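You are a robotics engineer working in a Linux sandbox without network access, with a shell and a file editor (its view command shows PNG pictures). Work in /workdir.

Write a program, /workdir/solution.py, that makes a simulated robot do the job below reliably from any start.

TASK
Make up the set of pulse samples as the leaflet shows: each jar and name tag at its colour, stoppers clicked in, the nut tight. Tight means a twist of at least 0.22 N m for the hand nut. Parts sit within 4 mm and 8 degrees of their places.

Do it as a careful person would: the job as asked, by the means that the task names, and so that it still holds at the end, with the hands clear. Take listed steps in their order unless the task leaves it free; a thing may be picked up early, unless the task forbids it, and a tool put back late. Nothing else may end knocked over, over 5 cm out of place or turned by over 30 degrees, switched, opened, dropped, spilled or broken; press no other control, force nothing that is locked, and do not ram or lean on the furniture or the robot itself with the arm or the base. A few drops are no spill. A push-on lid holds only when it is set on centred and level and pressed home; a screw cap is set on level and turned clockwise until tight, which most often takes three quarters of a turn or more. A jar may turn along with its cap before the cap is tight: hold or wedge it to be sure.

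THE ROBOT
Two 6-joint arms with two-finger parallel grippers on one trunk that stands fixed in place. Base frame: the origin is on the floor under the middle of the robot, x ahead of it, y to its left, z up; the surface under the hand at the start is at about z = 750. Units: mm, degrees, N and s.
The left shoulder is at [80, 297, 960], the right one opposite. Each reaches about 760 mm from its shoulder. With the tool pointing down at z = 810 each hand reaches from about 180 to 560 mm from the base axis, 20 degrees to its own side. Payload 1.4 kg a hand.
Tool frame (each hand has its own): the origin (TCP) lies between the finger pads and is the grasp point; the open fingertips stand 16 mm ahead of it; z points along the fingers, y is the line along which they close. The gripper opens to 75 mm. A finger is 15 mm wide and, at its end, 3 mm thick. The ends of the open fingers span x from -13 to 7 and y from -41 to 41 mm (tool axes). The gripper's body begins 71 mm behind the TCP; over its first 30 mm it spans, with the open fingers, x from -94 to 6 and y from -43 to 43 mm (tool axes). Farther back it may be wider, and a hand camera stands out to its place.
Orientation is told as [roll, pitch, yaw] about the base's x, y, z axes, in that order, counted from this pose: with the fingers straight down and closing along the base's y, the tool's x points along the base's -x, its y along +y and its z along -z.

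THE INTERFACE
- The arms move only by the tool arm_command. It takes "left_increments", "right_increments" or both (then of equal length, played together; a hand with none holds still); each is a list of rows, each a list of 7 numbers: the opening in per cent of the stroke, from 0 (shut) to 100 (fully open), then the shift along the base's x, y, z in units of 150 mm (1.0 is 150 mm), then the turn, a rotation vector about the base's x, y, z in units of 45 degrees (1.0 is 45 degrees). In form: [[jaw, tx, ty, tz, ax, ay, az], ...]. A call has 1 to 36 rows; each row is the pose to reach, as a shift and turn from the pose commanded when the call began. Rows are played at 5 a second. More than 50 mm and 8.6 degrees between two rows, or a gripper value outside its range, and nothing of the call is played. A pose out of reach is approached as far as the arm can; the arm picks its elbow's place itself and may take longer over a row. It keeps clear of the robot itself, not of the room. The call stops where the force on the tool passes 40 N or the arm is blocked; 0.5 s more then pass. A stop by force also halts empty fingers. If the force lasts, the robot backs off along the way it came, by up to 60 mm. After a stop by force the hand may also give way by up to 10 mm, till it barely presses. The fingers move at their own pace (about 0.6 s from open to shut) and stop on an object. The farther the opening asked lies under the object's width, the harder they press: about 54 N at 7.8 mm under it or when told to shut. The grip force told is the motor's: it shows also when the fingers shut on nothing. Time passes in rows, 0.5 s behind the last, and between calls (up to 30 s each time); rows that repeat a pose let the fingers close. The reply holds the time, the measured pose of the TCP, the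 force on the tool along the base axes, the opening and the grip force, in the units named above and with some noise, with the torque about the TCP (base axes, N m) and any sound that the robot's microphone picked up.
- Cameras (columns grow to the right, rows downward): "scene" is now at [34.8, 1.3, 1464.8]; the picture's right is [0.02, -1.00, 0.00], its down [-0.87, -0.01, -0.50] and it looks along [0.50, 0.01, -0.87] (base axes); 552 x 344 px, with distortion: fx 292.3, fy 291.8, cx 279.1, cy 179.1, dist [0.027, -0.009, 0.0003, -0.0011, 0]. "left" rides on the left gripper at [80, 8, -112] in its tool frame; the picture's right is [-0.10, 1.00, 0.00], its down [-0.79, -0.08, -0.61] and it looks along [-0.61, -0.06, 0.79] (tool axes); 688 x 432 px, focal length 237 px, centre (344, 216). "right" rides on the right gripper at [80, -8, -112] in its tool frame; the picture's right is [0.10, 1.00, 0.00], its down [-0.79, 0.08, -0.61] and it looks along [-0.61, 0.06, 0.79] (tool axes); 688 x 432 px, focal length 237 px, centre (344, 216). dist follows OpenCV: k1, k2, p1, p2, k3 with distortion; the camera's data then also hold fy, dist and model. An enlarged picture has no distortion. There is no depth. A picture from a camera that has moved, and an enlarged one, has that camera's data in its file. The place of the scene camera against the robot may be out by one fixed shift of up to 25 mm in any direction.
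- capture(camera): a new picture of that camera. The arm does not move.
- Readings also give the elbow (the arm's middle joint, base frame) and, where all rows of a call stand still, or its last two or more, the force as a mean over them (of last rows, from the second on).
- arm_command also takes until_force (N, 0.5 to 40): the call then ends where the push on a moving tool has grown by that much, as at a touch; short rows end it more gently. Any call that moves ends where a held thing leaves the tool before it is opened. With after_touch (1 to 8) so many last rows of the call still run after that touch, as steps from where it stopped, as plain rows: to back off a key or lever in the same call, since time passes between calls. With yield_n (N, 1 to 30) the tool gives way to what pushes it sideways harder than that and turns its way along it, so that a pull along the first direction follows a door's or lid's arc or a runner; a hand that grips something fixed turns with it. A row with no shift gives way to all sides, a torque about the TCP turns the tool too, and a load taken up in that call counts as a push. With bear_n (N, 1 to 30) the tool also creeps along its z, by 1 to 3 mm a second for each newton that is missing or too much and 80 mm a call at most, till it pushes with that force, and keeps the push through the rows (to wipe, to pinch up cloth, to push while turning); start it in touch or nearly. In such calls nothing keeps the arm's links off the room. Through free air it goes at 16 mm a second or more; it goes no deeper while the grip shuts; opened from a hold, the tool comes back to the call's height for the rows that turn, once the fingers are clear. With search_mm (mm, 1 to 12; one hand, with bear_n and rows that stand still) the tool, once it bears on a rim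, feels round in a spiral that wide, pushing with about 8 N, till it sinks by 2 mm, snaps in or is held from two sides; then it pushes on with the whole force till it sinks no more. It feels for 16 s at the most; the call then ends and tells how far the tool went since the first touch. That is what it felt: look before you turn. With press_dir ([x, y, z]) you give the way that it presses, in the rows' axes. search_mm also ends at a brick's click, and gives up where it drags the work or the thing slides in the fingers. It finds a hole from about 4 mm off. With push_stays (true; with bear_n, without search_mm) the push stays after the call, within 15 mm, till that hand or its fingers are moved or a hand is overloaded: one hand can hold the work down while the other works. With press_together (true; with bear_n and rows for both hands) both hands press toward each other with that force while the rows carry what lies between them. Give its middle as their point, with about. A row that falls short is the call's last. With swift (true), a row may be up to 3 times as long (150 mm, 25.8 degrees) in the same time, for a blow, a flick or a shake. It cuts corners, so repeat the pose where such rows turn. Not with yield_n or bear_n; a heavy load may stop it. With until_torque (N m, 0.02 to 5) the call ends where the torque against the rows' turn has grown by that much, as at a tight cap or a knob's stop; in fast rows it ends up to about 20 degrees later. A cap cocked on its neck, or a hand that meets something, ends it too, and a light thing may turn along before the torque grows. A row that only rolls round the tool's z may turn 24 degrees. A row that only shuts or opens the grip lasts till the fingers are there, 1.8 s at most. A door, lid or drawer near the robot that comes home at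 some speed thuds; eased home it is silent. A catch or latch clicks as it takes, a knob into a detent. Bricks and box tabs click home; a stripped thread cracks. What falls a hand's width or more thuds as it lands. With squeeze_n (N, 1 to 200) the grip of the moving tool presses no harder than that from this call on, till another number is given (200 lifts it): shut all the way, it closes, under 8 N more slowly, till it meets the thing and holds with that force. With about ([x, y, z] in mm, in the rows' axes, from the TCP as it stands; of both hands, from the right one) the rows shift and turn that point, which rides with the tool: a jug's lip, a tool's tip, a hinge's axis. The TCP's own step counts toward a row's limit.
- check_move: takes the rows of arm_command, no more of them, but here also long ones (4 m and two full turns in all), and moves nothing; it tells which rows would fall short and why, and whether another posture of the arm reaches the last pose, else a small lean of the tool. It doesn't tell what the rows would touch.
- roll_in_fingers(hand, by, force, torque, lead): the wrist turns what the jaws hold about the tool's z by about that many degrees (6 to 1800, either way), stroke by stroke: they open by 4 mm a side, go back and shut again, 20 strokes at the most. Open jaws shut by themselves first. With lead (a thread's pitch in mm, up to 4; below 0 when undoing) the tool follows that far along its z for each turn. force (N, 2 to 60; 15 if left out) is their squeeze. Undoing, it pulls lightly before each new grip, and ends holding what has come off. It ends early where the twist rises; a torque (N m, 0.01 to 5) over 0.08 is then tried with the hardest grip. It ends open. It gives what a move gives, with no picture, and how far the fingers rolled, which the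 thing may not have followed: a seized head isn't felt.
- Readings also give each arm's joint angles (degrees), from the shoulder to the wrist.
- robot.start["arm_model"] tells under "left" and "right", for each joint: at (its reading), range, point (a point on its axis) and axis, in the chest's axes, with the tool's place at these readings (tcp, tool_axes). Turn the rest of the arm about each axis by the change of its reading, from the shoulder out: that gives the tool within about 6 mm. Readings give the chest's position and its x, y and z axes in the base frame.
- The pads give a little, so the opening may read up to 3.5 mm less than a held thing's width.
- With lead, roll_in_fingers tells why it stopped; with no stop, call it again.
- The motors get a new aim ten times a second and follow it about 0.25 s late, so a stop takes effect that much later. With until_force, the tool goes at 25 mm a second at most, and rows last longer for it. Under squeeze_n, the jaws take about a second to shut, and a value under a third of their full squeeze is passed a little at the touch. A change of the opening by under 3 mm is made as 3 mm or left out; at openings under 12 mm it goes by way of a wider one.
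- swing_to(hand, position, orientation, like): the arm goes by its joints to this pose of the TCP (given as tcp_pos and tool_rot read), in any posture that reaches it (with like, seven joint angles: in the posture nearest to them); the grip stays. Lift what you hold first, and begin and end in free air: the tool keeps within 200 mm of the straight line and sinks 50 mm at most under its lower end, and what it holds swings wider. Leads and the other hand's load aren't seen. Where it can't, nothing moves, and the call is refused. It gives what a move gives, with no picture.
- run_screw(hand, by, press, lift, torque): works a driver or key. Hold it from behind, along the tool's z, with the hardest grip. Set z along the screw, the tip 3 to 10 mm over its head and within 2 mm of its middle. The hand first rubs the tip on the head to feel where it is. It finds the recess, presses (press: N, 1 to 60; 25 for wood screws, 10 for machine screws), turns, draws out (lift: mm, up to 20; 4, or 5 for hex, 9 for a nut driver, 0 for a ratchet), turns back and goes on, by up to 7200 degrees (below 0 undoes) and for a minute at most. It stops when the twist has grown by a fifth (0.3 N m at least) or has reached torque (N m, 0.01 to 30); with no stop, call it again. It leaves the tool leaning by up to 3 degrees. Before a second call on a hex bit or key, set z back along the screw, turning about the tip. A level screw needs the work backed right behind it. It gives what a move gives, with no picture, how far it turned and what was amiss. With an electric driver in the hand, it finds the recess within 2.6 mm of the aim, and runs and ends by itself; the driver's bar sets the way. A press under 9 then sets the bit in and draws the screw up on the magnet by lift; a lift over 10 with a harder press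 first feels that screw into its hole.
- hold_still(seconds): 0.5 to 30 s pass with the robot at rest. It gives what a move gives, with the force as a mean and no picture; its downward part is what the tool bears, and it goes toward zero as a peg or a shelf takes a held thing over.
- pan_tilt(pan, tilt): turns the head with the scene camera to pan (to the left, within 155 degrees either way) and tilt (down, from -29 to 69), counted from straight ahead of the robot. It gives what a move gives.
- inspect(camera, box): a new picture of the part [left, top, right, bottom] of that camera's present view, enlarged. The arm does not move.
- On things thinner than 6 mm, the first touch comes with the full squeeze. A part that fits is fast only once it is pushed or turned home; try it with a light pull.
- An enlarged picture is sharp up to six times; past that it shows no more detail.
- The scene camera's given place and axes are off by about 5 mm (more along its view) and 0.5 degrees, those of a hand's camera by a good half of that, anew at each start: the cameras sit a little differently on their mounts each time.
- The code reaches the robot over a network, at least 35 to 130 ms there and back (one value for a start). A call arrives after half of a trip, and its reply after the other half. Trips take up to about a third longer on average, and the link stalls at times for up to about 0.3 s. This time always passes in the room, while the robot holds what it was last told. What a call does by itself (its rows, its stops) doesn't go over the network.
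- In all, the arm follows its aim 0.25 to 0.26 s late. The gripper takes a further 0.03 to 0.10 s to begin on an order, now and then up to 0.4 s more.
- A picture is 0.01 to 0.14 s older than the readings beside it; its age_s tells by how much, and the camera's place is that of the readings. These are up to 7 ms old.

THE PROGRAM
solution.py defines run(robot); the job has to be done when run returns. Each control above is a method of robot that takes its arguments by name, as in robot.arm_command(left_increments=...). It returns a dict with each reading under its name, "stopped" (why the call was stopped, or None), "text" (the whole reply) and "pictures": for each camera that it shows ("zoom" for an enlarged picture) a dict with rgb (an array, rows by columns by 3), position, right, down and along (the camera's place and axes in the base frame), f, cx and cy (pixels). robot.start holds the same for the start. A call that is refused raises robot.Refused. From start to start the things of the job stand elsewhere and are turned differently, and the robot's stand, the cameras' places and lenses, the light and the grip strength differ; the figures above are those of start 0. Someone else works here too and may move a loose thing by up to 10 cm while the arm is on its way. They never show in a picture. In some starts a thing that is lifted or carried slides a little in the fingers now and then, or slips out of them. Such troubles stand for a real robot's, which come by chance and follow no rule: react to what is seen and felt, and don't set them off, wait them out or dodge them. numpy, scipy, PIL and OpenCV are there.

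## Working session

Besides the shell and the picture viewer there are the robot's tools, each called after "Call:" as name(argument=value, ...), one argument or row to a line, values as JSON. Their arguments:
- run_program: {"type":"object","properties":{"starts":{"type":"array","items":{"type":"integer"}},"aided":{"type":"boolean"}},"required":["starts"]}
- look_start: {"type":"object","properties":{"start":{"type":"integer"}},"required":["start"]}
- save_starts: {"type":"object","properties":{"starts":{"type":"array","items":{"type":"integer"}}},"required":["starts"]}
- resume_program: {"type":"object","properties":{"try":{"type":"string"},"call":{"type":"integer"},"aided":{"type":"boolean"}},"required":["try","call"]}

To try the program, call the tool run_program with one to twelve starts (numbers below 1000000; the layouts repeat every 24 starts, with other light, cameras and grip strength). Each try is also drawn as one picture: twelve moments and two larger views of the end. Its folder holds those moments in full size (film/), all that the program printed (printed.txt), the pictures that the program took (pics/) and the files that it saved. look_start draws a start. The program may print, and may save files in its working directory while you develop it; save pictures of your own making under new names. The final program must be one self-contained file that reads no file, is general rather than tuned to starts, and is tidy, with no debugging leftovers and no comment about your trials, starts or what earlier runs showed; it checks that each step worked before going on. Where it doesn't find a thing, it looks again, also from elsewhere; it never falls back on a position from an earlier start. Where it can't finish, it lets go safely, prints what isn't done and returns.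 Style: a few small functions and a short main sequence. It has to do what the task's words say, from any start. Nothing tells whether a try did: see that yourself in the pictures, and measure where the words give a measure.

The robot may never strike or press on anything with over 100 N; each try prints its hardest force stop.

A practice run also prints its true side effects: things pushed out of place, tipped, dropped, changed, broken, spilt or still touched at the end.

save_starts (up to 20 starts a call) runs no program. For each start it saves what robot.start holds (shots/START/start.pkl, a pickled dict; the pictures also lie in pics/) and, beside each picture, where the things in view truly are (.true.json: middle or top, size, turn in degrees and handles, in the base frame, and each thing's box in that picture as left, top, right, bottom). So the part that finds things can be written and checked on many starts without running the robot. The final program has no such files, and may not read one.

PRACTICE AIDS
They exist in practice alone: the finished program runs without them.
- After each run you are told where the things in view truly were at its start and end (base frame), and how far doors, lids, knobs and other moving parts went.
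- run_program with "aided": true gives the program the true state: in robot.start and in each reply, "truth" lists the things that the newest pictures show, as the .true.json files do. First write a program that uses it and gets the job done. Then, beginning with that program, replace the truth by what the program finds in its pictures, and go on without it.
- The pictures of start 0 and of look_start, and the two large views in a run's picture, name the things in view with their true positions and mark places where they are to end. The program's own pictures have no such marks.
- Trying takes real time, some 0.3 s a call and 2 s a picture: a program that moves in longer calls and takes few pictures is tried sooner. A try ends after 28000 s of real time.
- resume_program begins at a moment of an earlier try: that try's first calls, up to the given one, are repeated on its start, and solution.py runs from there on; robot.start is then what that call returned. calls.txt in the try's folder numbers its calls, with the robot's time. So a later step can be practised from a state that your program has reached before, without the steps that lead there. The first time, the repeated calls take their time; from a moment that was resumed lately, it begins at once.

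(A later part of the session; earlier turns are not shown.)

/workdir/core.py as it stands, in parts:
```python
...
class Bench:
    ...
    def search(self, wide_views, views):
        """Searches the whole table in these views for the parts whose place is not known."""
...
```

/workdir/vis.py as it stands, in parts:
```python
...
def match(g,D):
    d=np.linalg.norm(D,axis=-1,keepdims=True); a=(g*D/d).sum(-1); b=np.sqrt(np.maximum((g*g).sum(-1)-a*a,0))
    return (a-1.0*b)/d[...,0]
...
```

Call:
run_program(
  starts=[292,293,294,295,296,297,298,299,300,301,302,303],
)

```text
start 292: the program ran to its end; ended at 664 s after 294 calls; force stops 0; side effects: none; picture: runs/057_start292/film.png
truly, at the start (base frame, mm): black sample jar middle [434.0, 487.0, 781.0], turned -80.0 degrees; black name tag middle [550.0, 173.0, 772.0], turned -93.0 degrees; red sample jar middle [354.0, 362.0, 781.0], turned 156.0 degrees; red name tag middle [539.0, -94.0, 772.0], turned -95.0 degrees; green sample jar middle [505.0, 442.0, 781.0], turned -111.0 degrees; green name tag middle [554.0, 238.0, 772.0], turned -93.0 degrees; yellow sample jar middle [604.0, 549.0, 781.0], turned 88.0 degrees; yellow name tag middle [558.0, 304.0, 772.0], turned -93.0 degrees; white sample jar middle [327.0, 476.0, 781.0], turned 150.0 degrees; white name tag middle [552.0, 37.0, 772.0], turned -95.0 degrees; orange sample jar middle [374.0, 625.0, 781.0], turned -28.0 degrees; orange name tag middle [546.0, -29.0, 772.0], turned -95.0 degrees; keeper bar middle [623.0, 123.0, 769.0], turned -91.0 degrees; small stopper middle [386.0, -229.0, 765.0], turned -88.0 degrees; small stopper middle [416.0, -361.0, 765.0], turned 112.0 degrees; small stopper middle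 [514.0, -231.0, 765.0], turned 157.0 degrees
truly, at the end (base frame, mm): black sample jar middle [434.0, 487.0, 781.0], turned -80.0 degrees; black name tag middle [550.0, 173.0, 772.0], turned -93.0 degrees; red sample jar middle [354.0, 362.0, 781.0], turned 156.0 degrees; red name tag middle [539.0, -94.0, 772.0], turned -95.0 degrees; green sample jar middle [505.0, 442.0, 781.0], turned -111.0 degrees; green name tag middle [554.0, 238.0, 772.0], turned -93.0 degrees; yellow sample jar middle [459.0, 80.0, 789.0], turned -25.0 degrees; yellow name tag middle [558.0, 304.0, 772.0], turned -93.0 degrees; white sample jar middle [459.0, 14.0, 789.0], turned 47.0 degrees; white name tag middle [552.0, 37.0, 772.0], turned -95.0 degrees; orange sample jar middle [461.0, -53.0, 789.0], turned -113.0 degrees; orange name tag middle [546.0, -29.0, 772.0], turned -95.0 degrees; keeper bar middle [623.0, 123.0, 769.0], turned -91.0 degrees; small stopper middle [386.0, -229.0, 765.0], turned -88.0 degrees; small stopper middle [416.0, -361.0, 765.0], turned 112.0 degrees; small stopper middle [514.0, -231.0, 765.0], turned 157.0 degrees
['white jar', 'orange jar', 'yellow jar']
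Setback: the left arm cannot reach [603. 715. 791.]
real 1080s calls 294

start 293: the program ran to its end; ended at 1061 s after 747 calls; force stops 2, the hardest at 51 N; side effects: none; picture: runs/057_start293/film.png
truly, at the start (base frame, mm): black sample jar middle [494.0, 351.0, 781.0], turned -167.0 degrees; black name tag middle [545.0, 19.0, 772.0], turned -87.0 degrees; red sample jar middle [217.0, 179.0, 781.0], turned -129.0 degrees; red name tag middle [559.0, -223.0, 772.0], turned -87.0 degrees; green sample jar middle [494.0, 274.0, 781.0], turned -174.0 degrees; green name tag middle [542.0, 85.0, 772.0], turned -87.0 degrees; yellow sample jar middle [459.0, 473.0, 781.0], turned 62.0 degrees; yellow name tag middle [538.0, 151.0, 772.0], turned -87.0 degrees; white sample jar middle [417.0, 300.0, 781.0], turned -133.0 degrees; white name tag middle [552.0, -92.0, 772.0], turned -87.0 degrees; orange sample jar middle [279.0, 380.0, 781.0], turned -7.0 degrees; orange name tag middle [555.0, -157.0, 772.0], turned -87.0 degrees; keeper bar middle [626.0, -27.0, 769.0], turned -87.0 degrees; small stopper middle [593.0, -309.0, 765.0], turned -139.0 degrees; small stopper middle [429.0, -372.0, 765.0], turned 109.0 degrees; small stopper middle [366.0, -314.0, 765.0], turned 72.0 degrees
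truly, at the end (base frame, mm): black sample jar middle [494.0, 351.0, 781.0], turned -167.0 degrees; black name tag middle [545.0, 19.0, 772.0], turned -87.0 degrees; red sample jar middle [217.0, 179.0, 781.0], turned -129.0 degrees; red name tag middle [559.0, -223.0, 772.0], turned -87.0 degrees; green sample jar middle [415.0, 442.0, 781.0], turned 124.0 degrees; green name tag middle [542.0, 85.0, 772.0], turned -87.0 degrees; yellow sample jar middle [470.0, 479.0, 781.0], turned 56.0 degrees; yellow name tag middle [538.0, 151.0, 772.0], turned -87.0 degrees; white sample jar middle [417.0, 300.0, 781.0], turned -133.0 degrees; white name tag middle [552.0, -92.0, 772.0], turned -87.0 degrees; orange sample jar middle [460.0, -202.0, 789.0], turned -119.0 degrees; orange name tag middle [555.0, -157.0, 772.0], turned -87.0 degrees; keeper bar middle [626.0, -27.0, 769.0], turned -87.0 degrees; small stopper middle [593.0, -309.0, 765.0], turned -139.0 degrees; small stopper middle [429.0, -372.0, 765.0], turned 109.0 degrees; small stopper middle [366.0, -314.0, 765.0], turned 72.0 degrees
['green jar', 'orange jar', 'yellow jar']
Setback: a move of the left arm fell short: stopped in row 22 (left hand): the force on the tool passed its limit at 51 N (the readings are from after the stop); the commanded pose is now the measured one
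Setback: the fingers do not get down round the orange jar
Setback: the fingers do not get down round the orange jar
Setback: the fingers do not get down round the orange jar
Setback: the fingers do not get down round the orange jar
Setback: the fingers do not get down round the orange jar
Setback: the green jar is not where it was
Setback: the green jar is not where it was
Setback: the green jar is not where it was
Setback: the green jar is not where it was
Setback: the green jar is not where it was
Setback: the green jar is not where it was
Setback: the green jar is not where it was
Setback: the green jar is not where it was
gave up too many setbacks
real 1681s calls 747

start 294: the program ran to its end; ended at 554 s after 277 calls; force stops 0; side effects: none; picture: runs/057_start294/film.png
truly, at the start (base frame, mm): black sample jar middle [534.0, 375.0, 781.0], turned -5.0 degrees; black name tag middle [547.0, 91.0, 772.0], turned -93.0 degrees; red sample jar middle [301.0, 219.0, 781.0], turned -96.0 degrees; red name tag middle [556.0, -177.0, 772.0], turned -91.0 degrees; green sample jar middle [464.0, 323.0, 781.0], turned -76.0 degrees; green name tag middle [551.0, 157.0, 772.0], turned -93.0 degrees; yellow sample jar middle [648.0, 483.0, 781.0], turned 111.0 degrees; yellow name tag middle [555.0, 223.0, 772.0], turned -93.0 degrees; white sample jar middle [385.0, 318.0, 781.0], turned -30.0 degrees; white name tag middle [559.0, -45.0, 772.0], turned -91.0 degrees; orange sample jar middle [391.0, 494.0, 781.0], turned 162.0 degrees; orange name tag middle [557.0, -111.0, 772.0], turned -91.0 degrees; keeper bar middle [645.0, -9.0, 769.0], turned -93.0 degrees; small stopper middle [312.0, -299.0, 765.0], turned -76.0 degrees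; small stopper middle [445.0, -523.0, 765.0], turned -112.0 degrees; small stopper middle [554.0, -282.0, 765.0], turned -125.0 degrees
truly, at the end (base frame, mm): black sample jar middle [461.0, 212.0, 789.0], turned -171.0 degrees; black name tag middle [547.0, 91.0, 772.0], turned -93.0 degrees; red sample jar middle [461.0, 145.0, 789.0], turned -138.0 degrees; red name tag middle [556.0, -177.0, 772.0], turned -91.0 degrees; green sample jar middle [464.0, 323.0, 781.0], turned -76.0 degrees; green name tag middle [551.0, 157.0, 772.0], turned -93.0 degrees; yellow sample jar middle [648.0, 483.0, 781.0], turned 111.0 degrees; yellow name tag middle [555.0, 223.0, 772.0], turned -93.0 degrees; white sample jar middle [459.0, -86.0, 789.0], turned -44.0 degrees; white name tag middle [559.0, -45.0, 772.0], turned -91.0 degrees; orange sample jar middle [391.0, 494.0, 781.0], turned 162.0 degrees; orange name tag middle [557.0, -111.0, 772.0], turned -91.0 degrees; keeper bar middle [645.0, -9.0, 769.0], turned -93.0 degrees; small stopper middle [312.0, -299.0, 765.0], turned -76.0 degrees; small stopper middle [445.0, -523.0, 765.0], turned -112.0 degrees; small stopper middle [554.0, -282.0, 765.0], turned -125.0 degrees
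['black jar', 'white jar', 'red jar']
Setback: a move of the left arm fell short: out of reach
Setback: the black jar is not where it was
real 878s calls 277

start 295: the program ran to its end; ended at 716 s after 479 calls; force stops 0; side effects: none; picture: runs/057_start295/film.png
truly, at the start (base frame, mm): black sample jar middle [576.0, 281.0, 781.0], turned -179.0 degrees; black name tag middle [531.0, -34.0, 772.0], turned -89.0 degrees; red sample jar middle [326.0, 172.0, 781.0], turned -77.0 degrees; red name tag middle [532.0, -254.0, 772.0], turned -91.0 degrees; green sample jar middle [428.0, 198.0, 781.0], turned -179.0 degrees; green name tag middle [530.0, 32.0, 772.0], turned -89.0 degrees; yellow sample jar middle [552.0, 384.0, 781.0], turned -85.0 degrees; yellow name tag middle [529.0, 98.0, 772.0], turned -89.0 degrees; white sample jar middle [406.0, 274.0, 781.0], turned -111.0 degrees; white name tag middle [535.0, -122.0, 772.0], turned -91.0 degrees; orange sample jar middle [312.0, 305.0, 781.0], turned -8.0 degrees; orange name tag middle [533.0, -188.0, 772.0], turned -91.0 degrees; keeper bar middle [606.0, -8.0, 769.0], turned -91.0 degrees; small stopper middle [319.0, -288.0, 765.0], turned 161.0 degrees; small stopper middle [300.0, -470.0, 765.0], turned -43.0 degrees; small stopper middle [354.0, -399.0, 765.0], turned -143.0 degrees
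truly, at the end (base frame, mm): black sample jar middle [460.0, 112.0, 789.0], turned 164.0 degrees; black name tag middle [531.0, -34.0, 772.0], turned -89.0 degrees; red sample jar middle [829.0, 498.0, 773.0], turned 60.0 degrees; red name tag middle [532.0, -254.0, 772.0], turned -91.0 degrees; green sample jar middle [428.0, 198.0, 781.0], turned -179.0 degrees; green name tag middle [530.0, 32.0, 772.0], turned -89.0 degrees; yellow sample jar middle [459.0, -120.0, 789.0], turned -28.0 degrees; yellow name tag middle [529.0, 98.0, 772.0], turned -89.0 degrees; white sample jar middle [406.0, 274.0, 781.0], turned -111.0 degrees; white name tag middle [535.0, -122.0, 772.0], turned -91.0 degrees; orange sample jar middle [312.0, 305.0, 781.0], turned -8.0 degrees; orange name tag middle [533.0, -188.0, 772.0], turned -91.0 degrees; keeper bar middle [606.0, -8.0, 769.0], turned -91.0 degrees; small stopper middle [319.0, -288.0, 765.0], turned 161.0 degrees; small stopper middle [300.0, -470.0, 765.0], turned -43.0 degrees; small stopper middle [354.0, -399.0, 765.0], turned -143.0 degrees
['red jar', 'black jar', 'yellow jar']
Setback: not found or not in reach: red jar
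Setback: not found or not in reach: red jar
Setback: not found or not in reach: red jar
Setback: not found or not in reach: red jar
Setback: not found or not in reach: red jar
Setback: not found or not in reach: red jar
Setback: not found or not in reach: red jar
Setback: not found or not in reach: red jar
gave up too many setbacks
real 1162s calls 479

start 296: the program ran to its end; ended at 521 s after 391 calls; force stops 1, the hardest at 41 N; side effects: none; picture: runs/057_start296/film.png
truly, at the start (base frame, mm): black sample jar middle [469.0, 442.0, 781.0], turned -71.0 degrees; black name tag middle [543.0, 133.0, 772.0], turned -90.0 degrees; red sample jar middle [329.0, 247.0, 781.0], turned -93.0 degrees; red name tag middle [547.0, -144.0, 772.0], turned -90.0 degrees; green sample jar middle [542.0, 373.0, 781.0], turned -169.0 degrees; green name tag middle [544.0, 199.0, 772.0], turned -90.0 degrees; yellow sample jar middle [564.0, 531.0, 781.0], turned -58.0 degrees; yellow name tag middle [544.0, 265.0, 772.0], turned -90.0 degrees; white sample jar middle [261.0, 397.0, 781.0], turned 42.0 degrees; white name tag middle [547.0, -12.0, 772.0], turned -90.0 degrees; orange sample jar middle [397.0, 592.0, 781.0], turned 42.0 degrees; orange name tag middle [547.0, -78.0, 772.0], turned -90.0 degrees; keeper bar middle [625.0, -26.0, 769.0], turned -91.0 degrees; small stopper middle [387.0, -270.0, 765.0], turned 1.0 degrees; small stopper middle [404.0, -373.0, 765.0], turned 168.0 degrees; small stopper middle [509.0, -275.0, 765.0], turned -23.0 degrees
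truly, at the end (base frame, mm): black sample jar middle [486.0, 443.0, 773.0], turned -67.0 degrees; black name tag middle [543.0, 133.0, 772.0], turned -90.0 degrees; red sample jar middle [238.0, 260.0, 773.0], turned -95.0 degrees; red name tag middle [547.0, -144.0, 772.0], turned -90.0 degrees; green sample jar middle [542.0, 373.0, 781.0], turned -169.0 degrees; green name tag middle [544.0, 199.0, 772.0], turned -90.0 degrees; yellow sample jar middle [292.0, 256.0, 781.0], turned -93.0 degrees; yellow name tag middle [544.0, 265.0, 772.0], turned -90.0 degrees; white sample jar middle [261.0, 397.0, 781.0], turned 42.0 degrees; white name tag middle [547.0, -12.0, 772.0], turned -90.0 degrees; orange sample jar middle [397.0, 592.0, 781.0], turned 42.0 degrees; orange name tag middle [547.0, -78.0, 772.0], turned -90.0 degrees; keeper bar middle [625.0, -26.0, 769.0], turned -91.0 degrees; small stopper middle [387.0, -270.0, 765.0], turned 1.0 degrees; small stopper middle [404.0, -373.0, 765.0], turned 168.0 degrees; small stopper middle [509.0, -275.0, 765.0], turned -23.0 degrees
['black jar', 'yellow jar', 'red jar']
Setback: the yellow jar is not in the hand
Setback: the black jar is not where it was
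Setback: the black jar is not where it was
Setback: the black jar is not where it was
Setback: the black jar is not where it was
Setback: the black jar is not where it was
Setback: the black jar is not where it was
Setback: the fallen black jar is not where it was
gave up too many setbacks
real 922s calls 391

start 297: the program ran to its end; ended at 465 s after 271 calls; force stops 0; side effects: none; picture: runs/057_start297/film.png
truly, at the start (base frame, mm): black sample jar middle [468.0, 325.0, 781.0], turned -173.0 degrees; black name tag middle [540.0, 40.0, 772.0], turned -95.0 degrees; red sample jar middle [349.0, 130.0, 781.0], turned 159.0 degrees; red name tag middle [545.0, -195.0, 772.0], turned -90.0 degrees; green sample jar middle [481.0, 257.0, 781.0], turned -178.0 degrees; green name tag middle [546.0, 106.0, 772.0], turned -95.0 degrees; yellow sample jar middle [573.0, 498.0, 781.0], turned 44.0 degrees; yellow name tag middle [551.0, 171.0, 772.0], turned -95.0 degrees; white sample jar middle [324.0, 365.0, 781.0], turned -18.0 degrees; white name tag middle [545.0, -63.0, 772.0], turned -90.0 degrees; orange sample jar middle [418.0, 508.0, 781.0], turned 158.0 degrees; orange name tag middle [545.0, -129.0, 772.0], turned -90.0 degrees; keeper bar middle [625.0, -57.0, 769.0], turned -86.0 degrees; small stopper middle [355.0, -345.0, 765.0], turned 21.0 degrees; small stopper middle [276.0, -439.0, 765.0], turned 180.0 degrees; small stopper middle [448.0, -326.0, 765.0], turned 7.0 degrees
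truly, at the end (base frame, mm): black sample jar middle [403.0, 409.0, 773.0], turned -52.0 degrees; black name tag middle [540.0, 40.0, 772.0], turned -95.0 degrees; red sample jar middle [343.0, 156.0, 773.0], turned -153.0 degrees; red name tag middle [545.0, -195.0, 772.0], turned -90.0 degrees; green sample jar middle [481.0, 257.0, 781.0], turned -178.0 degrees; green name tag middle [546.0, 106.0, 772.0], turned -95.0 degrees; yellow sample jar middle [573.0, 498.0, 781.0], turned 44.0 degrees; yellow name tag middle [551.0, 171.0, 772.0], turned -95.0 degrees; white sample jar middle [342.0, 371.0, 773.0], turned -77.0 degrees; white name tag middle [545.0, -63.0, 772.0], turned -90.0 degrees; orange sample jar middle [418.0, 508.0, 781.0], turned 158.0 degrees; orange name tag middle [545.0, -129.0, 772.0], turned -90.0 degrees; keeper bar middle [625.0, -57.0, 769.0], turned -86.0 degrees; small stopper middle [355.0, -345.0, 765.0], turned 21.0 degrees; small stopper middle [276.0, -439.0, 765.0], turned 180.0 degrees; small stopper middle [448.0, -326.0, 765.0], turned 7.0 degrees
['white jar', 'black jar', 'red jar']
Setback: the white jar is not where it was
Setback: the black jar is not where it was
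Setback: the white jar is not where it was
Setback: the white jar is not where it was
Setback: the white jar is not where it was
Setback: the white jar is not where it was
Setback: the white jar is not where it was
Setback: the white jar is not where it was
gave up too many setbacks
real 775s calls 271

start 298: the program ran to its end; ended at 404 s after 250 calls; force stops 0; side effects: none; picture: runs/057_start298/film.png
truly, at the start (base frame, mm): black name tag middle [535.0, 103.0, 772.0], turned -98.0 degrees; red sample jar middle [318.0, 285.0, 781.0], turned -32.0 degrees; red name tag middle [556.0, -161.0, 772.0], turned -83.0 degrees; green sample jar middle [448.0, 320.0, 781.0], turned -32.0 degrees; green name tag middle [544.0, 169.0, 772.0], turned -98.0 degrees; yellow sample jar middle [583.0, 560.0, 781.0], turned 68.0 degrees; yellow name tag middle [553.0, 234.0, 772.0], turned -98.0 degrees; white sample jar middle [339.0, 371.0, 781.0], turned 121.0 degrees; white name tag middle [541.0, -30.0, 772.0], turned -83.0 degrees; orange sample jar middle [453.0, 533.0, 781.0], turned -26.0 degrees; orange name tag middle [549.0, -95.0, 772.0], turned -83.0 degrees; keeper bar middle [629.0, 48.0, 769.0], turned -92.0 degrees; small stopper middle [318.0, -375.0, 765.0], turned -158.0 degrees; small stopper middle [424.0, -548.0, 765.0], turned 27.0 degrees; small stopper middle [485.0, -338.0, 765.0], turned 165.0 degrees; small stopper middle [412.0, -431.0, 765.0], turned 28.0 degrees
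truly, at the end (base frame, mm): black sample jar middle [532.0, 436.0, 781.0], turned 122.0 degrees; black name tag middle [535.0, 103.0, 772.0], turned -98.0 degrees; red sample jar middle [318.0, 285.0, 781.0], turned -32.0 degrees; red name tag middle [556.0, -161.0, 772.0], turned -83.0 degrees; green sample jar middle [447.0, 335.0, 773.0], turned -122.0 degrees; green name tag middle [544.0, 169.0, 772.0], turned -98.0 degrees; yellow sample jar middle [583.0, 560.0, 781.0], turned 68.0 degrees; yellow name tag middle [553.0, 234.0, 772.0], turned -98.0 degrees; white sample jar middle [361.0, 372.0, 773.0], turned 129.0 degrees; white name tag middle [541.0, -30.0, 772.0], turned -83.0 degrees; orange sample jar middle [447.0, 524.0, 773.0], turned -60.0 degrees; orange name tag middle [549.0, -95.0, 772.0], turned -83.0 degrees; keeper bar middle [629.0, 48.0, 769.0], turned -92.0 degrees; small stopper middle [318.0, -375.0, 765.0], turned -158.0 degrees; small stopper middle [424.0, -548.0, 765.0], turned 27.0 degrees; small stopper middle [485.0, -338.0, 765.0], turned 165.0 degrees
['orange jar', 'white jar', 'green jar']
Setback: the white jar is not where it was
Setback: the white jar is not where it was
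Setback: the white jar is not where it was
Setback: the white jar is not where it was
Setback: the white jar is not where it was
Setback: the white jar is not where it was
Setback: the white jar is not where it was
Setback: the white jar is not where it was
gave up too many setbacks
real 685s calls 250

start 299: the program ran to its end; ended at 787 s after 452 calls; force stops 1, the hardest at 46 N; side effects: none; picture: runs/057_start299/film.png
truly, at the start (base frame, mm): black sample jar middle [543.0, 516.0, 781.0], turned 143.0 degrees; black name tag middle [537.0, 159.0, 772.0], turned -90.0 degrees; red sample jar middle [322.0, 300.0, 781.0], turned 121.0 degrees; red name tag middle [547.0, -79.0, 772.0], turned -94.0 degrees; green sample jar middle [521.0, 425.0, 781.0], turned -160.0 degrees; green name tag middle [537.0, 225.0, 772.0], turned -90.0 degrees; yellow sample jar middle [493.0, 614.0, 781.0], turned 111.0 degrees; yellow name tag middle [538.0, 291.0, 772.0], turned -90.0 degrees; white sample jar middle [400.0, 462.0, 781.0], turned 30.0 degrees; white name tag middle [557.0, 53.0, 772.0], turned -94.0 degrees; orange sample jar middle [332.0, 595.0, 781.0], turned 78.0 degrees; orange name tag middle [552.0, -13.0, 772.0], turned -94.0 degrees; keeper bar middle [650.0, 64.0, 769.0], turned -87.0 degrees; small stopper middle [267.0, -212.0, 765.0], turned 16.0 degrees; small stopper middle [366.0, -283.0, 765.0], turned -33.0 degrees; small stopper middle [450.0, -247.0, 765.0], turned -73.0 degrees
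truly, at the end (base frame, mm): black sample jar middle [543.0, 516.0, 781.0], turned 143.0 degrees; black name tag middle [537.0, 159.0, 772.0], turned -90.0 degrees; red sample jar middle [441.0, 384.0, 781.0], turned 122.0 degrees; red name tag middle [547.0, -79.0, 772.0], turned -94.0 degrees; green sample jar middle [521.0, 425.0, 781.0], turned -160.0 degrees; green name tag middle [537.0, 225.0, 772.0], turned -90.0 degrees; yellow sample jar middle [442.0, 393.0, 843.0], turned 104.0 degrees; yellow name tag middle [538.0, 291.0, 772.0], turned -90.0 degrees; white sample jar middle [400.0, 462.0, 781.0], turned 30.0 degrees; white name tag middle [557.0, 53.0, 772.0], turned -94.0 degrees; orange sample jar middle [332.0, 595.0, 781.0], turned 78.0 degrees; orange name tag middle [552.0, -13.0, 772.0], turned -94.0 degrees; keeper bar middle [650.0, 64.0, 769.0], turned -87.0 degrees; small stopper middle [267.0, -212.0, 765.0], turned 16.0 degrees; small stopper middle [366.0, -283.0, 765.0], turned -33.0 degrees; small stopper middle [450.0, -247.0, 765.0], turned -73.0 degrees
['red jar', 'yellow jar', 'white jar']
Setback: a move of the left arm fell short: out of reach
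Setback: the fingers do not get down round the red jar
Setback: the fingers do not get down round the red jar
Setback: the fingers do not get down round the red jar
Setback: the fingers do not get down round the red jar
Setback: the fingers do not get down round the red jar
Setback: the fingers do not get down round the red jar
Setback: the fingers do not get down round the red jar
gave up too many setbacks
real 1203s calls 452

start 300: the program ran to its end; ended at 766 s after 399 calls; force stops 0; side effects: none; picture: runs/057_start300/film.png
truly, at the start (base frame, mm): black sample jar middle [575.0, 236.0, 781.0], turned 173.0 degrees; black name tag middle [550.0, -16.0, 772.0], turned -88.0 degrees; red sample jar middle [411.0, 202.0, 781.0], turned 174.0 degrees; red name tag middle [549.0, -243.0, 772.0], turned -92.0 degrees; green sample jar middle [485.0, 250.0, 781.0], turned 167.0 degrees; green name tag middle [548.0, 50.0, 772.0], turned -88.0 degrees; yellow sample jar middle [443.0, 326.0, 781.0], turned -84.0 degrees; yellow name tag middle [546.0, 116.0, 772.0], turned -88.0 degrees; white sample jar middle [311.0, 187.0, 781.0], turned 116.0 degrees; white name tag middle [555.0, -111.0, 772.0], turned -92.0 degrees; orange sample jar middle [267.0, 376.0, 781.0], turned 31.0 degrees; orange name tag middle [552.0, -177.0, 772.0], turned -92.0 degrees; keeper bar middle [620.0, -74.0, 769.0], turned -89.0 degrees; small stopper middle [211.0, -382.0, 765.0], turned 69.0 degrees; small stopper middle [302.0, -479.0, 765.0], turned -46.0 degrees; small stopper middle [342.0, -354.0, 765.0], turned -29.0 degrees
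truly, at the end (base frame, mm): black sample jar middle [461.0, 111.0, 789.0], turned -10.0 degrees; black name tag middle [550.0, -16.0, 772.0], turned -88.0 degrees; red sample jar middle [411.0, 202.0, 781.0], turned 174.0 degrees; red name tag middle [549.0, -243.0, 772.0], turned -92.0 degrees; green sample jar middle [485.0, 250.0, 781.0], turned 167.0 degrees; green name tag middle [548.0, 50.0, 772.0], turned -88.0 degrees; yellow sample jar middle [461.0, -119.0, 789.0], turned 60.0 degrees; yellow name tag middle [546.0, 116.0, 772.0], turned -88.0 degrees; white sample jar middle [459.0, -186.0, 789.0], turned 79.0 degrees; white name tag middle [555.0, -111.0, 772.0], turned -92.0 degrees; orange sample jar middle [267.0, 376.0, 781.0], turned 31.0 degrees; orange name tag middle [552.0, -177.0, 772.0], turned -92.0 degrees; keeper bar middle [620.0, -74.0, 769.0], turned -89.0 degrees; small stopper middle [211.0, -382.0, 765.0], turned 69.0 degrees; small stopper middle [302.0, -479.0, 765.0], turned -46.0 degrees; small stopper middle [342.0, -354.0, 765.0], turned -29.0 degrees
['white jar', 'yellow jar', 'black jar']
Setback: the white jar is not where it was
Setback: the black jar is not where it was
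Setback: a move of the left arm fell short: out of reach
Setback: the left arm cannot reach [347. 367. 848.]
real 1195s calls 399

start 301: the program ran to its end; ended at 469 s after 258 calls; force stops 3, the hardest at 41 N; side effects: none; picture: runs/057_start301/film.png
truly, at the start (base frame, mm): black sample jar middle [527.0, 325.0, 781.0], turned 172.0 degrees; black name tag middle [538.0, 0.0, 772.0], turned -89.0 degrees; red sample jar middle [312.0, 218.0, 781.0], turned -158.0 degrees; red name tag middle [543.0, -300.0, 772.0], turned -85.0 degrees; green sample jar middle [504.0, 221.0, 781.0], turned 154.0 degrees; green name tag middle [537.0, 66.0, 772.0], turned -89.0 degrees; yellow sample jar middle [455.0, 452.0, 781.0], turned -176.0 degrees; yellow name tag middle [535.0, 132.0, 772.0], turned -89.0 degrees; white sample jar middle [397.0, 217.0, 781.0], turned -174.0 degrees; white name tag middle [531.0, -169.0, 772.0], turned -85.0 degrees; orange sample jar middle [349.0, 350.0, 781.0], turned -18.0 degrees; orange name tag middle [537.0, -234.0, 772.0], turned -85.0 degrees; keeper bar middle [610.0, -182.0, 769.0], turned -88.0 degrees; small stopper middle [283.0, -362.0, 765.0], turned 177.0 degrees; small stopper middle [303.0, -464.0, 765.0], turned 176.0 degrees; small stopper middle [397.0, -428.0, 765.0], turned 170.0 degrees
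truly, at the end (base frame, mm): black sample jar middle [459.0, 112.0, 789.0], turned 99.0 degrees; black name tag middle [538.0, 0.0, 772.0], turned -89.0 degrees; red sample jar middle [459.0, 45.0, 789.0], turned 171.0 degrees; red name tag middle [543.0, -300.0, 772.0], turned -85.0 degrees; green sample jar middle [504.0, 221.0, 781.0], turned 154.0 degrees; green name tag middle [537.0, 66.0, 772.0], turned -89.0 degrees; yellow sample jar middle [455.0, 452.0, 781.0], turned -176.0 degrees; yellow name tag middle [535.0, 132.0, 772.0], turned -89.0 degrees; white sample jar middle [460.0, -186.0, 789.0], turned 121.0 degrees; white name tag middle [531.0, -169.0, 772.0], turned -85.0 degrees; orange sample jar middle [349.0, 350.0, 781.0], turned -18.0 degrees; orange name tag middle [537.0, -234.0, 772.0], turned -85.0 degrees; keeper bar middle [610.0, -182.0, 769.0], turned -88.0 degrees; small stopper middle [283.0, -362.0, 765.0], turned 177.0 degrees; small stopper middle [303.0, -464.0, 765.0], turned 176.0 degrees; small stopper middle [397.0, -428.0, 765.0], turned 170.0 degrees
['red jar', 'black jar', 'white jar']
Setback: a move of the left arm fell short: stopped in row 15 (left hand): the force on the tool passed its limit at 40 N (the readings are from after the stop); the commanded pose is now the measured one
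real 816s calls 258

start 302: the program ran to its end; ended at 749 s after 351 calls; force stops 0; side effects: none; picture: runs/057_start302/film.png
truly, at the start (base frame, mm): black sample jar middle [523.0, 353.0, 781.0], turned 178.0 degrees; black name tag middle [553.0, 35.0, 772.0], turned -85.0 degrees; red sample jar middle [401.0, 264.0, 781.0], turned 145.0 degrees; red name tag middle [533.0, -248.0, 772.0], turned -98.0 degrees; green sample jar middle [572.0, 283.0, 781.0], turned 166.0 degrees; green name tag middle [548.0, 101.0, 772.0], turned -85.0 degrees; yellow sample jar middle [604.0, 495.0, 781.0], turned 165.0 degrees; yellow name tag middle [543.0, 166.0, 772.0], turned -85.0 degrees; white sample jar middle [281.0, 294.0, 781.0], turned 68.0 degrees; white name tag middle [552.0, -117.0, 772.0], turned -98.0 degrees; orange sample jar middle [376.0, 336.0, 781.0], turned -178.0 degrees; orange name tag middle [543.0, -183.0, 772.0], turned -98.0 degrees; keeper bar middle [619.0, 3.0, 769.0], turned -90.0 degrees; small stopper middle [330.0, -325.0, 765.0], turned 122.0 degrees; small stopper middle [304.0, -521.0, 765.0], turned -43.0 degrees; small stopper middle [441.0, -317.0, 765.0], turned -25.0 degrees
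truly, at the end (base frame, mm): black sample jar middle [523.0, 353.0, 781.0], turned 178.0 degrees; black name tag middle [553.0, 35.0, 772.0], turned -85.0 degrees; red sample jar middle [461.0, 95.0, 789.0], turned -84.0 degrees; red name tag middle [533.0, -248.0, 772.0], turned -98.0 degrees; green sample jar middle [459.0, 29.0, 789.0], turned 46.0 degrees; green name tag middle [548.0, 101.0, 772.0], turned -85.0 degrees; yellow sample jar middle [460.0, -71.0, 789.0], turned 80.0 degrees; yellow name tag middle [543.0, 166.0, 772.0], turned -85.0 degrees; white sample jar middle [281.0, 294.0, 781.0], turned 68.0 degrees; white name tag middle [552.0, -117.0, 772.0], turned -98.0 degrees; orange sample jar middle [376.0, 336.0, 781.0], turned -178.0 degrees; orange name tag middle [543.0, -183.0, 772.0], turned -98.0 degrees; keeper bar middle [619.0, 3.0, 769.0], turned -90.0 degrees; small stopper middle [330.0, -325.0, 765.0], turned 122.0 degrees; small stopper middle [304.0, -521.0, 765.0], turned -43.0 degrees; small stopper middle [441.0, -317.0, 765.0], turned -25.0 degrees
['red jar', 'green jar', 'yellow jar']
Setback: the green jar is not where it was
Setback: the yellow jar is not where it was
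real 1203s calls 351

start 303: the program ran to its end; ended at 628 s after 473 calls; force stops 0; side effects: none; picture: runs/057_start303/film.png
truly, at the start (base frame, mm): black sample jar middle [461.0, 537.0, 781.0], turned -68.0 degrees; black name tag middle [533.0, 173.0, 772.0], turned -91.0 degrees; red sample jar middle [320.0, 439.0, 781.0], turned 31.0 degrees; red name tag middle [556.0, -60.0, 772.0], turned -92.0 degrees; green sample jar middle [607.0, 413.0, 781.0], turned 155.0 degrees; green name tag middle [534.0, 239.0, 772.0], turned -91.0 degrees; yellow sample jar middle [541.0, 576.0, 781.0], turned 10.0 degrees; yellow name tag middle [535.0, 305.0, 772.0], turned -91.0 degrees; white sample jar middle [261.0, 533.0, 781.0], turned 112.0 degrees; white name tag middle [560.0, 72.0, 772.0], turned -92.0 degrees; orange sample jar middle [357.0, 661.0, 781.0], turned 157.0 degrees; orange name tag middle [558.0, 6.0, 772.0], turned -92.0 degrees; keeper bar middle [619.0, 130.0, 769.0], turned -90.0 degrees; small stopper middle [349.0, -118.0, 765.0], turned -33.0 degrees; small stopper middle [288.0, -275.0, 765.0], turned -147.0 degrees; small stopper middle [416.0, -223.0, 765.0], turned -91.0 degrees
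truly, at the end (base frame, mm): black sample jar middle [459.0, 311.0, 789.0], turned -51.0 degrees; black name tag middle [533.0, 173.0, 772.0], turned -91.0 degrees; red sample jar middle [459.0, 245.0, 789.0], turned -14.0 degrees; red name tag middle [556.0, -60.0, 772.0], turned -92.0 degrees; green sample jar middle [607.0, 413.0, 781.0], turned 155.0 degrees; green name tag middle [534.0, 239.0, 772.0], turned -91.0 degrees; yellow sample jar middle [541.0, 576.0, 781.0], turned 10.0 degrees; yellow name tag middle [535.0, 305.0, 772.0], turned -91.0 degrees; white sample jar middle [261.0, 527.0, 781.0], turned 113.0 degrees; white name tag middle [560.0, 72.0, 772.0], turned -92.0 degrees; orange sample jar middle [192.0, 620.0, 773.0], turned -29.0 degrees; orange name tag middle [558.0, 6.0, 772.0], turned -92.0 degrees; keeper bar middle [619.0, 130.0, 769.0], turned -90.0 degrees; small stopper middle [349.0, -118.0, 765.0], turned -33.0 degrees; small stopper middle [288.0, -275.0, 765.0], turned -147.0 degrees; small stopper middle [416.0, -223.0, 765.0], turned -91.0 degrees
['orange jar', 'red jar', 'black jar']
Setback: the fingers do not get down round the orange jar
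Setback: not found or not in reach: orange jar
Setback: not found or not in reach: orange jar
Setback: not found or not in reach: orange jar
Setback: not found or not in reach: orange jar
Setback: not found or not in reach: orange jar
Setback: not found or not in reach: orange jar
Setback: not found or not in reach: orange jar
Setback: not found or not in reach: orange jar
gave up too many setbacks
real 1075s calls 473
```

```bash
cd /workdir; cat > tmp/lay_summ.py <<'EOF'
import sys,re
for d in sys.argv[1:]:
    print('==',d); last={}
    for l in open(d+'/log.txt'):
        l=l.rstrip().replace('np.float64','').replace('array','')
        m=re.match(r'\s+search (.*jar) ([\d.]+) (.*)',l)
        if m and 'stopper' not in l:
            nums=[round(float(x)) for x in re.findall(r'-?\d+\.?\d*',m[3])]
            key=(m[1]); val=(round(float(m[2]),1),[n//4 for n in nums[:2]])
            if last.get(key)!=val and key in last or 'fallen' in key and last.get(key)!=val: print('   ?',m[1],m[2],nums[:2]+nums[3:])
            last[key]=val
        elif re.match(r'\S.* (left|right) tilt',l): print(re.sub(r'\.\d+','',re.sub(r' +',' ',l)))
        elif re.search(r'(see|held) .*: ',l) and 'stopped' not in l: print('     ',re.sub(r'(\.\d)\d+(?=[ \]])',r'\1',re.sub(r' +',' ',l)).split(' r[')[0])
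        elif re.search('FAILED|LAID|topple|stopped=',l) and 'None' not in l: print('  ',l[:110])
        elif 'at grip' in l: print('     ',l.strip())
EOF
python3 tmp/lay_summ.py runs/057_start297 runs/057_start298 runs/057_start296 | cut -c1-130
```

```text
== runs/057_start297
   ? red jar 0.64 [349, 218]
   ? black jar 0.54 [471, 319]
       [65] see white jar: 0.7 d[-2.1 0.6 1.9]
       [68] see white jar: 0.9 d[ 0.2 0.9 -0.2]
      at grip [ 1.79 -0.94  0.49]
   ? black jar 0.56 [471, 319]
   ? white jar 0.39 [345, 361]
       [88] see black jar: 0.9 d[0.0 1.7 0.9]
       [92] see black jar: 0.9 d[ 0.3 -1.7 -0.1]
      at grip [1.28 1.06 4.29]
   ? black jar 0.37 [403, 397]
       [113] see red jar: 0.9 d[-1.7 0.2 1.5]
       [115] see red jar: 0.9 d[-0.7 0.3 -0.4]
      at grip [-0.42 -1.23  1.75]
   ? red jar 0.26 [339, 136]
   ? fallen red jar 0.99 [345, 156, 27]
   LAID 133
white jar left tilt 30 [345 360 750. ] -> [ 463 -142 757]
       [136] see white jar: 0.2 d[-6.9 2.3 -3.2]
   FAILED the white jar is not where it was
   ? black jar 0.38 [543, 346]
   ? white jar 0.29 [345, 360]
   ? fallen white jar 0.39 [416, 409, -52]
black jar left tilt 15 [542 345 750. ] -> [464 155 757]
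       [170] see black jar: 0.1 d[ 3.1 7.7 -0.1]
   FAILED the black jar is not where it was
   ? fallen red jar 0.99 [345, 155, 27]
   ? black jar 0.37 [403, 397]
   ? fallen black jar 0.79 [403, 400, -52]
   ? fallen white jar 0.38 [353, 367, -77]
white jar left tilt 30 [345 360 750. ] -> [ 464 -142 757]
       [186] see white jar: 0.2 d[-2.5 1.5 -0.9]
   FAILED the white jar is not where it was
   ? fallen red jar 0.99 [345, 156, 27]
   ? fallen white jar 0.35 [353, 367, -77]
white jar left tilt 15 [345 360 750. ] -> [298. 0. 750.]
       [202] see white jar: 0.2 d[-10.2 7.6 -2.0]
   FAILED the white jar is not where it was
white jar left tilt 30 [345 360 750. ] -> [ 464 -142 757]
       [218] see white jar: 0.2 d[-3.4 0.1 -2.6]
   FAILED the white jar is not where it was
white jar left tilt 10 [345 360 750. ] -> [298. 0. 750.]
       [234] see white jar: 0.2 d[-10.5 4.3 1.7]
   FAILED the white jar is not where it was
white jar left tilt 30 [346 361 750. ] -> [ 464. -142 757]
       [250] see white jar: 0.2 d[-9.4 9.9 -0.5]
   FAILED the white jar is not where it was
   ? red jar 0.28 [342, 138]
white jar left tilt 15 [345 360 750. ] -> [298. 0. 750.]
       [266] see white jar: 0.2 d[-9.4 3.8 -0.1]
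   FAILED the white jar is not where it was
== runs/057_start298
       [65] see orange jar: 0.9 d[0.0 1.0 2.1]
       [67] see orange jar: 0.9 d[ 0.1 -1.8 -1. ]
      at grip [-2.07  0.31  2.9 ]
   ? orange jar 0.28 [468, 507]
   ? fallen orange jar 0.76 [441, 505, -60]
       [88] see white jar: 0.9 d[-1.1 -0.1 1.3]
       [91] see white jar: 0.9 d[ 0.2 0.9 -0.3 ]
      at grip [ 0.4  -0.29  1.  ]
   ? white jar 0.41 [357, 363]
       [111] see green jar: 0.9 d[-0.3 -0. 0.9]
       [113] see green jar: 0.9 d[ 0.0 0.1 -0.7]
      at grip [-0.51 -0.16  3.06]
   ? green jar 0.27 [442, 299]
   ? fallen green jar 0.9 [441, 323, 58]
   ? white jar 0.4 [363, 357]
   LAID 130
white jar left tilt 20 [363 357 750. ] -> [ 458 -101 757]
       [133] see white jar: 0.2 d[-8.1 -0.1 2.2]
   FAILED the white jar is not where it was
   ? white jar 0.29 [363, 357]
   ? fallen white jar 0.39 [365, 360, -50]
white jar left tilt 20 [363 357 750. ] -> [ 458 -101 757]
       [149] see white jar: 0.2 d[ 13.1 -10.2 -1.3]
   FAILED the white jar is not where it was
   ? fallen white jar 0.35 [365, 360, -50]
white jar left tilt 20 [363 357 750. ] -> [ 458 -101 757]
       [165] see white jar: 0.2 d[-10.4 -0.1 -0.1]
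   FAILED the white jar is not where it was
white jar left tilt 20 [363 357 750. ] -> [ 458 -101 757]
       [181] see white jar: 0.1 d[-10.0 0.1 0.0]
   FAILED the white jar is not where it was
white jar left tilt 20 [363 357 750. ] -> [ 458 -101 757]
       [197] see white jar: 0.2 d[ 8.6 -5.9 0.8]
   FAILED the white jar is not where it was
   ? green jar 0.28 [443, 300]
white jar left tilt 20 [363 357 750. ] -> [ 458 -101 757]
       [213] see white jar: 0.2 d[-6.4 2.2 0.2]
   FAILED the white jar is not where it was
   ? green jar 0.28 [444, 300]
white jar left tilt 20 [363 357 750. ] -> [ 458 -101 757 ]
       [229] see white jar: 0.2 d[-12.6 -8.2 -1.2]
   FAILED the white jar is not where it was
   ? green jar 0.27 [441, 297]
   ? white jar 0.28 [364, 358]
white jar left tilt 20 [363 357 750. ] -> [ 458 -101 757]
       [245] see white jar: 0.2 d[-7.4 0.1 1.6]
   FAILED the white jar is not where it was
== runs/057_start296
       [65] see black jar: 0.9 d[0.8 1.9 1.4]
       [67] see black jar: 0.9 d[ 0.0 -0.0 -0.8]
      at grip [ 0.21 -0.69  3.52]
       [70] held black jar: 0.2 d[ 0.4 -0.0 0.2]
       [70] held black jar: 0.9 d[ -0.3 -0. -18.6]
   ? black jar 0.38 [457, 440]
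       [89] see yellow jar: 0.9 d[3.6 1.9 1.9]
       [94] see yellow jar: 0.9 d[-0.9 -1.9 -0.9]
      at grip [0.03 1.23 1.18]
   topple the left arm cannot reach [547. 536. 807.]
   ? yellow jar 0.0 []
   ? fallen yellow jar 0.0 []
       [111] see red jar: 0.4 d[ 2.4 -0.0 2.6]
   topple the red jar is not where it was
   ? red jar 0.31 [312, 254]
   LAID 122
   ? yellow jar 0.41 [387, 495]
red jar left tilt 15 [312 253 750. ] -> [442 202 757]
       [143] see red jar: 0.6 d[0.1 0.5 2.1]
      [145] arm_command stopped=stopped in row 9 (left hand): the force on the tool passed its limit at 41 N (the
   FAILED a move of the left arm fell short: stopped in row 9 (left hand): the force on the tool passed its limit
       [148] held yellow jar: 0.3 d[-0.1 -0.0 -0.3]
       [148] held yellow jar: 0.3 d[ 4.0 -0.0 8.9]
   ? red jar 0.25 [245, 270]
   ? fallen red jar 0.93 [227, 267, 85]
   ? yellow jar 0.0 []
black jar left tilt 15 [457 440 750. ] -> [442 268 757]
       [182] see black jar: 0.3 d[-7.8 6.0 0.9]
   FAILED the black jar is not where it was
   ? red jar 0.22 [240, 251]
   ? black jar 0.36 [587, 352]
   ? fallen black jar 0.39 [584, 358, -31]
black jar left tilt 15 [586 352 750. ] -> [442 268 757]
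       [216] see black jar: 0.1 d[10.3 7.9 -0.9 ]
   FAILED the black jar is not where it was
   ? red jar 0.25 [245, 269]
   ? black jar 0.31 [276, 668]
   ? fallen black jar 0.39 [463, 447, -67]
black jar left tilt 15 [276 667 750. ] -> [443. 268 757]
       [250] see black jar: 0.1 d[ 3.5 2.3 -1.0]
   FAILED the black jar is not where it was
   ? black jar 0.29 [457, 440]
black jar left tilt 15 [457 440 750. ] -> [442 268 757]
       [284] see black jar: 0.2 d[-12.5 5.6 -1.3]
   FAILED the black jar is not where it was
   ? black jar 0.3 [484, 656]
   ? fallen black jar 0.35 [584, 358, -33]
black jar left tilt 20 [483 655 750. ] -> [443 268 757]
       [318] see black jar: 0.1 d[ 9.2 2.7 -0.7]
   FAILED the black jar is not where it was
   ? red jar 0.26 [245, 269]
   ? black jar 0.29 [587, 352]
   ? fallen black jar 0.35 [463, 447, -67]
black jar left tilt 15 [587 352 750. ] -> [443 268 757]
       [352] see black jar: 0.1 d[ 0.7 11.1 0.2]
   FAILED the black jar is not where it was
   ? red jar 0.22 [240, 252]
   ? black jar 0.28 [277, 666]
   ? fallen black jar 0.39 [493, -124, 91]
fallen black jar right tilt 30 [ 493 -123 772 ] -> [ 314. -332. 772]
       [386] see fallen black jar: 0.3 d[-12.7 -16.3 -0.1]
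   FAILED the fallen black jar is not where it was
```

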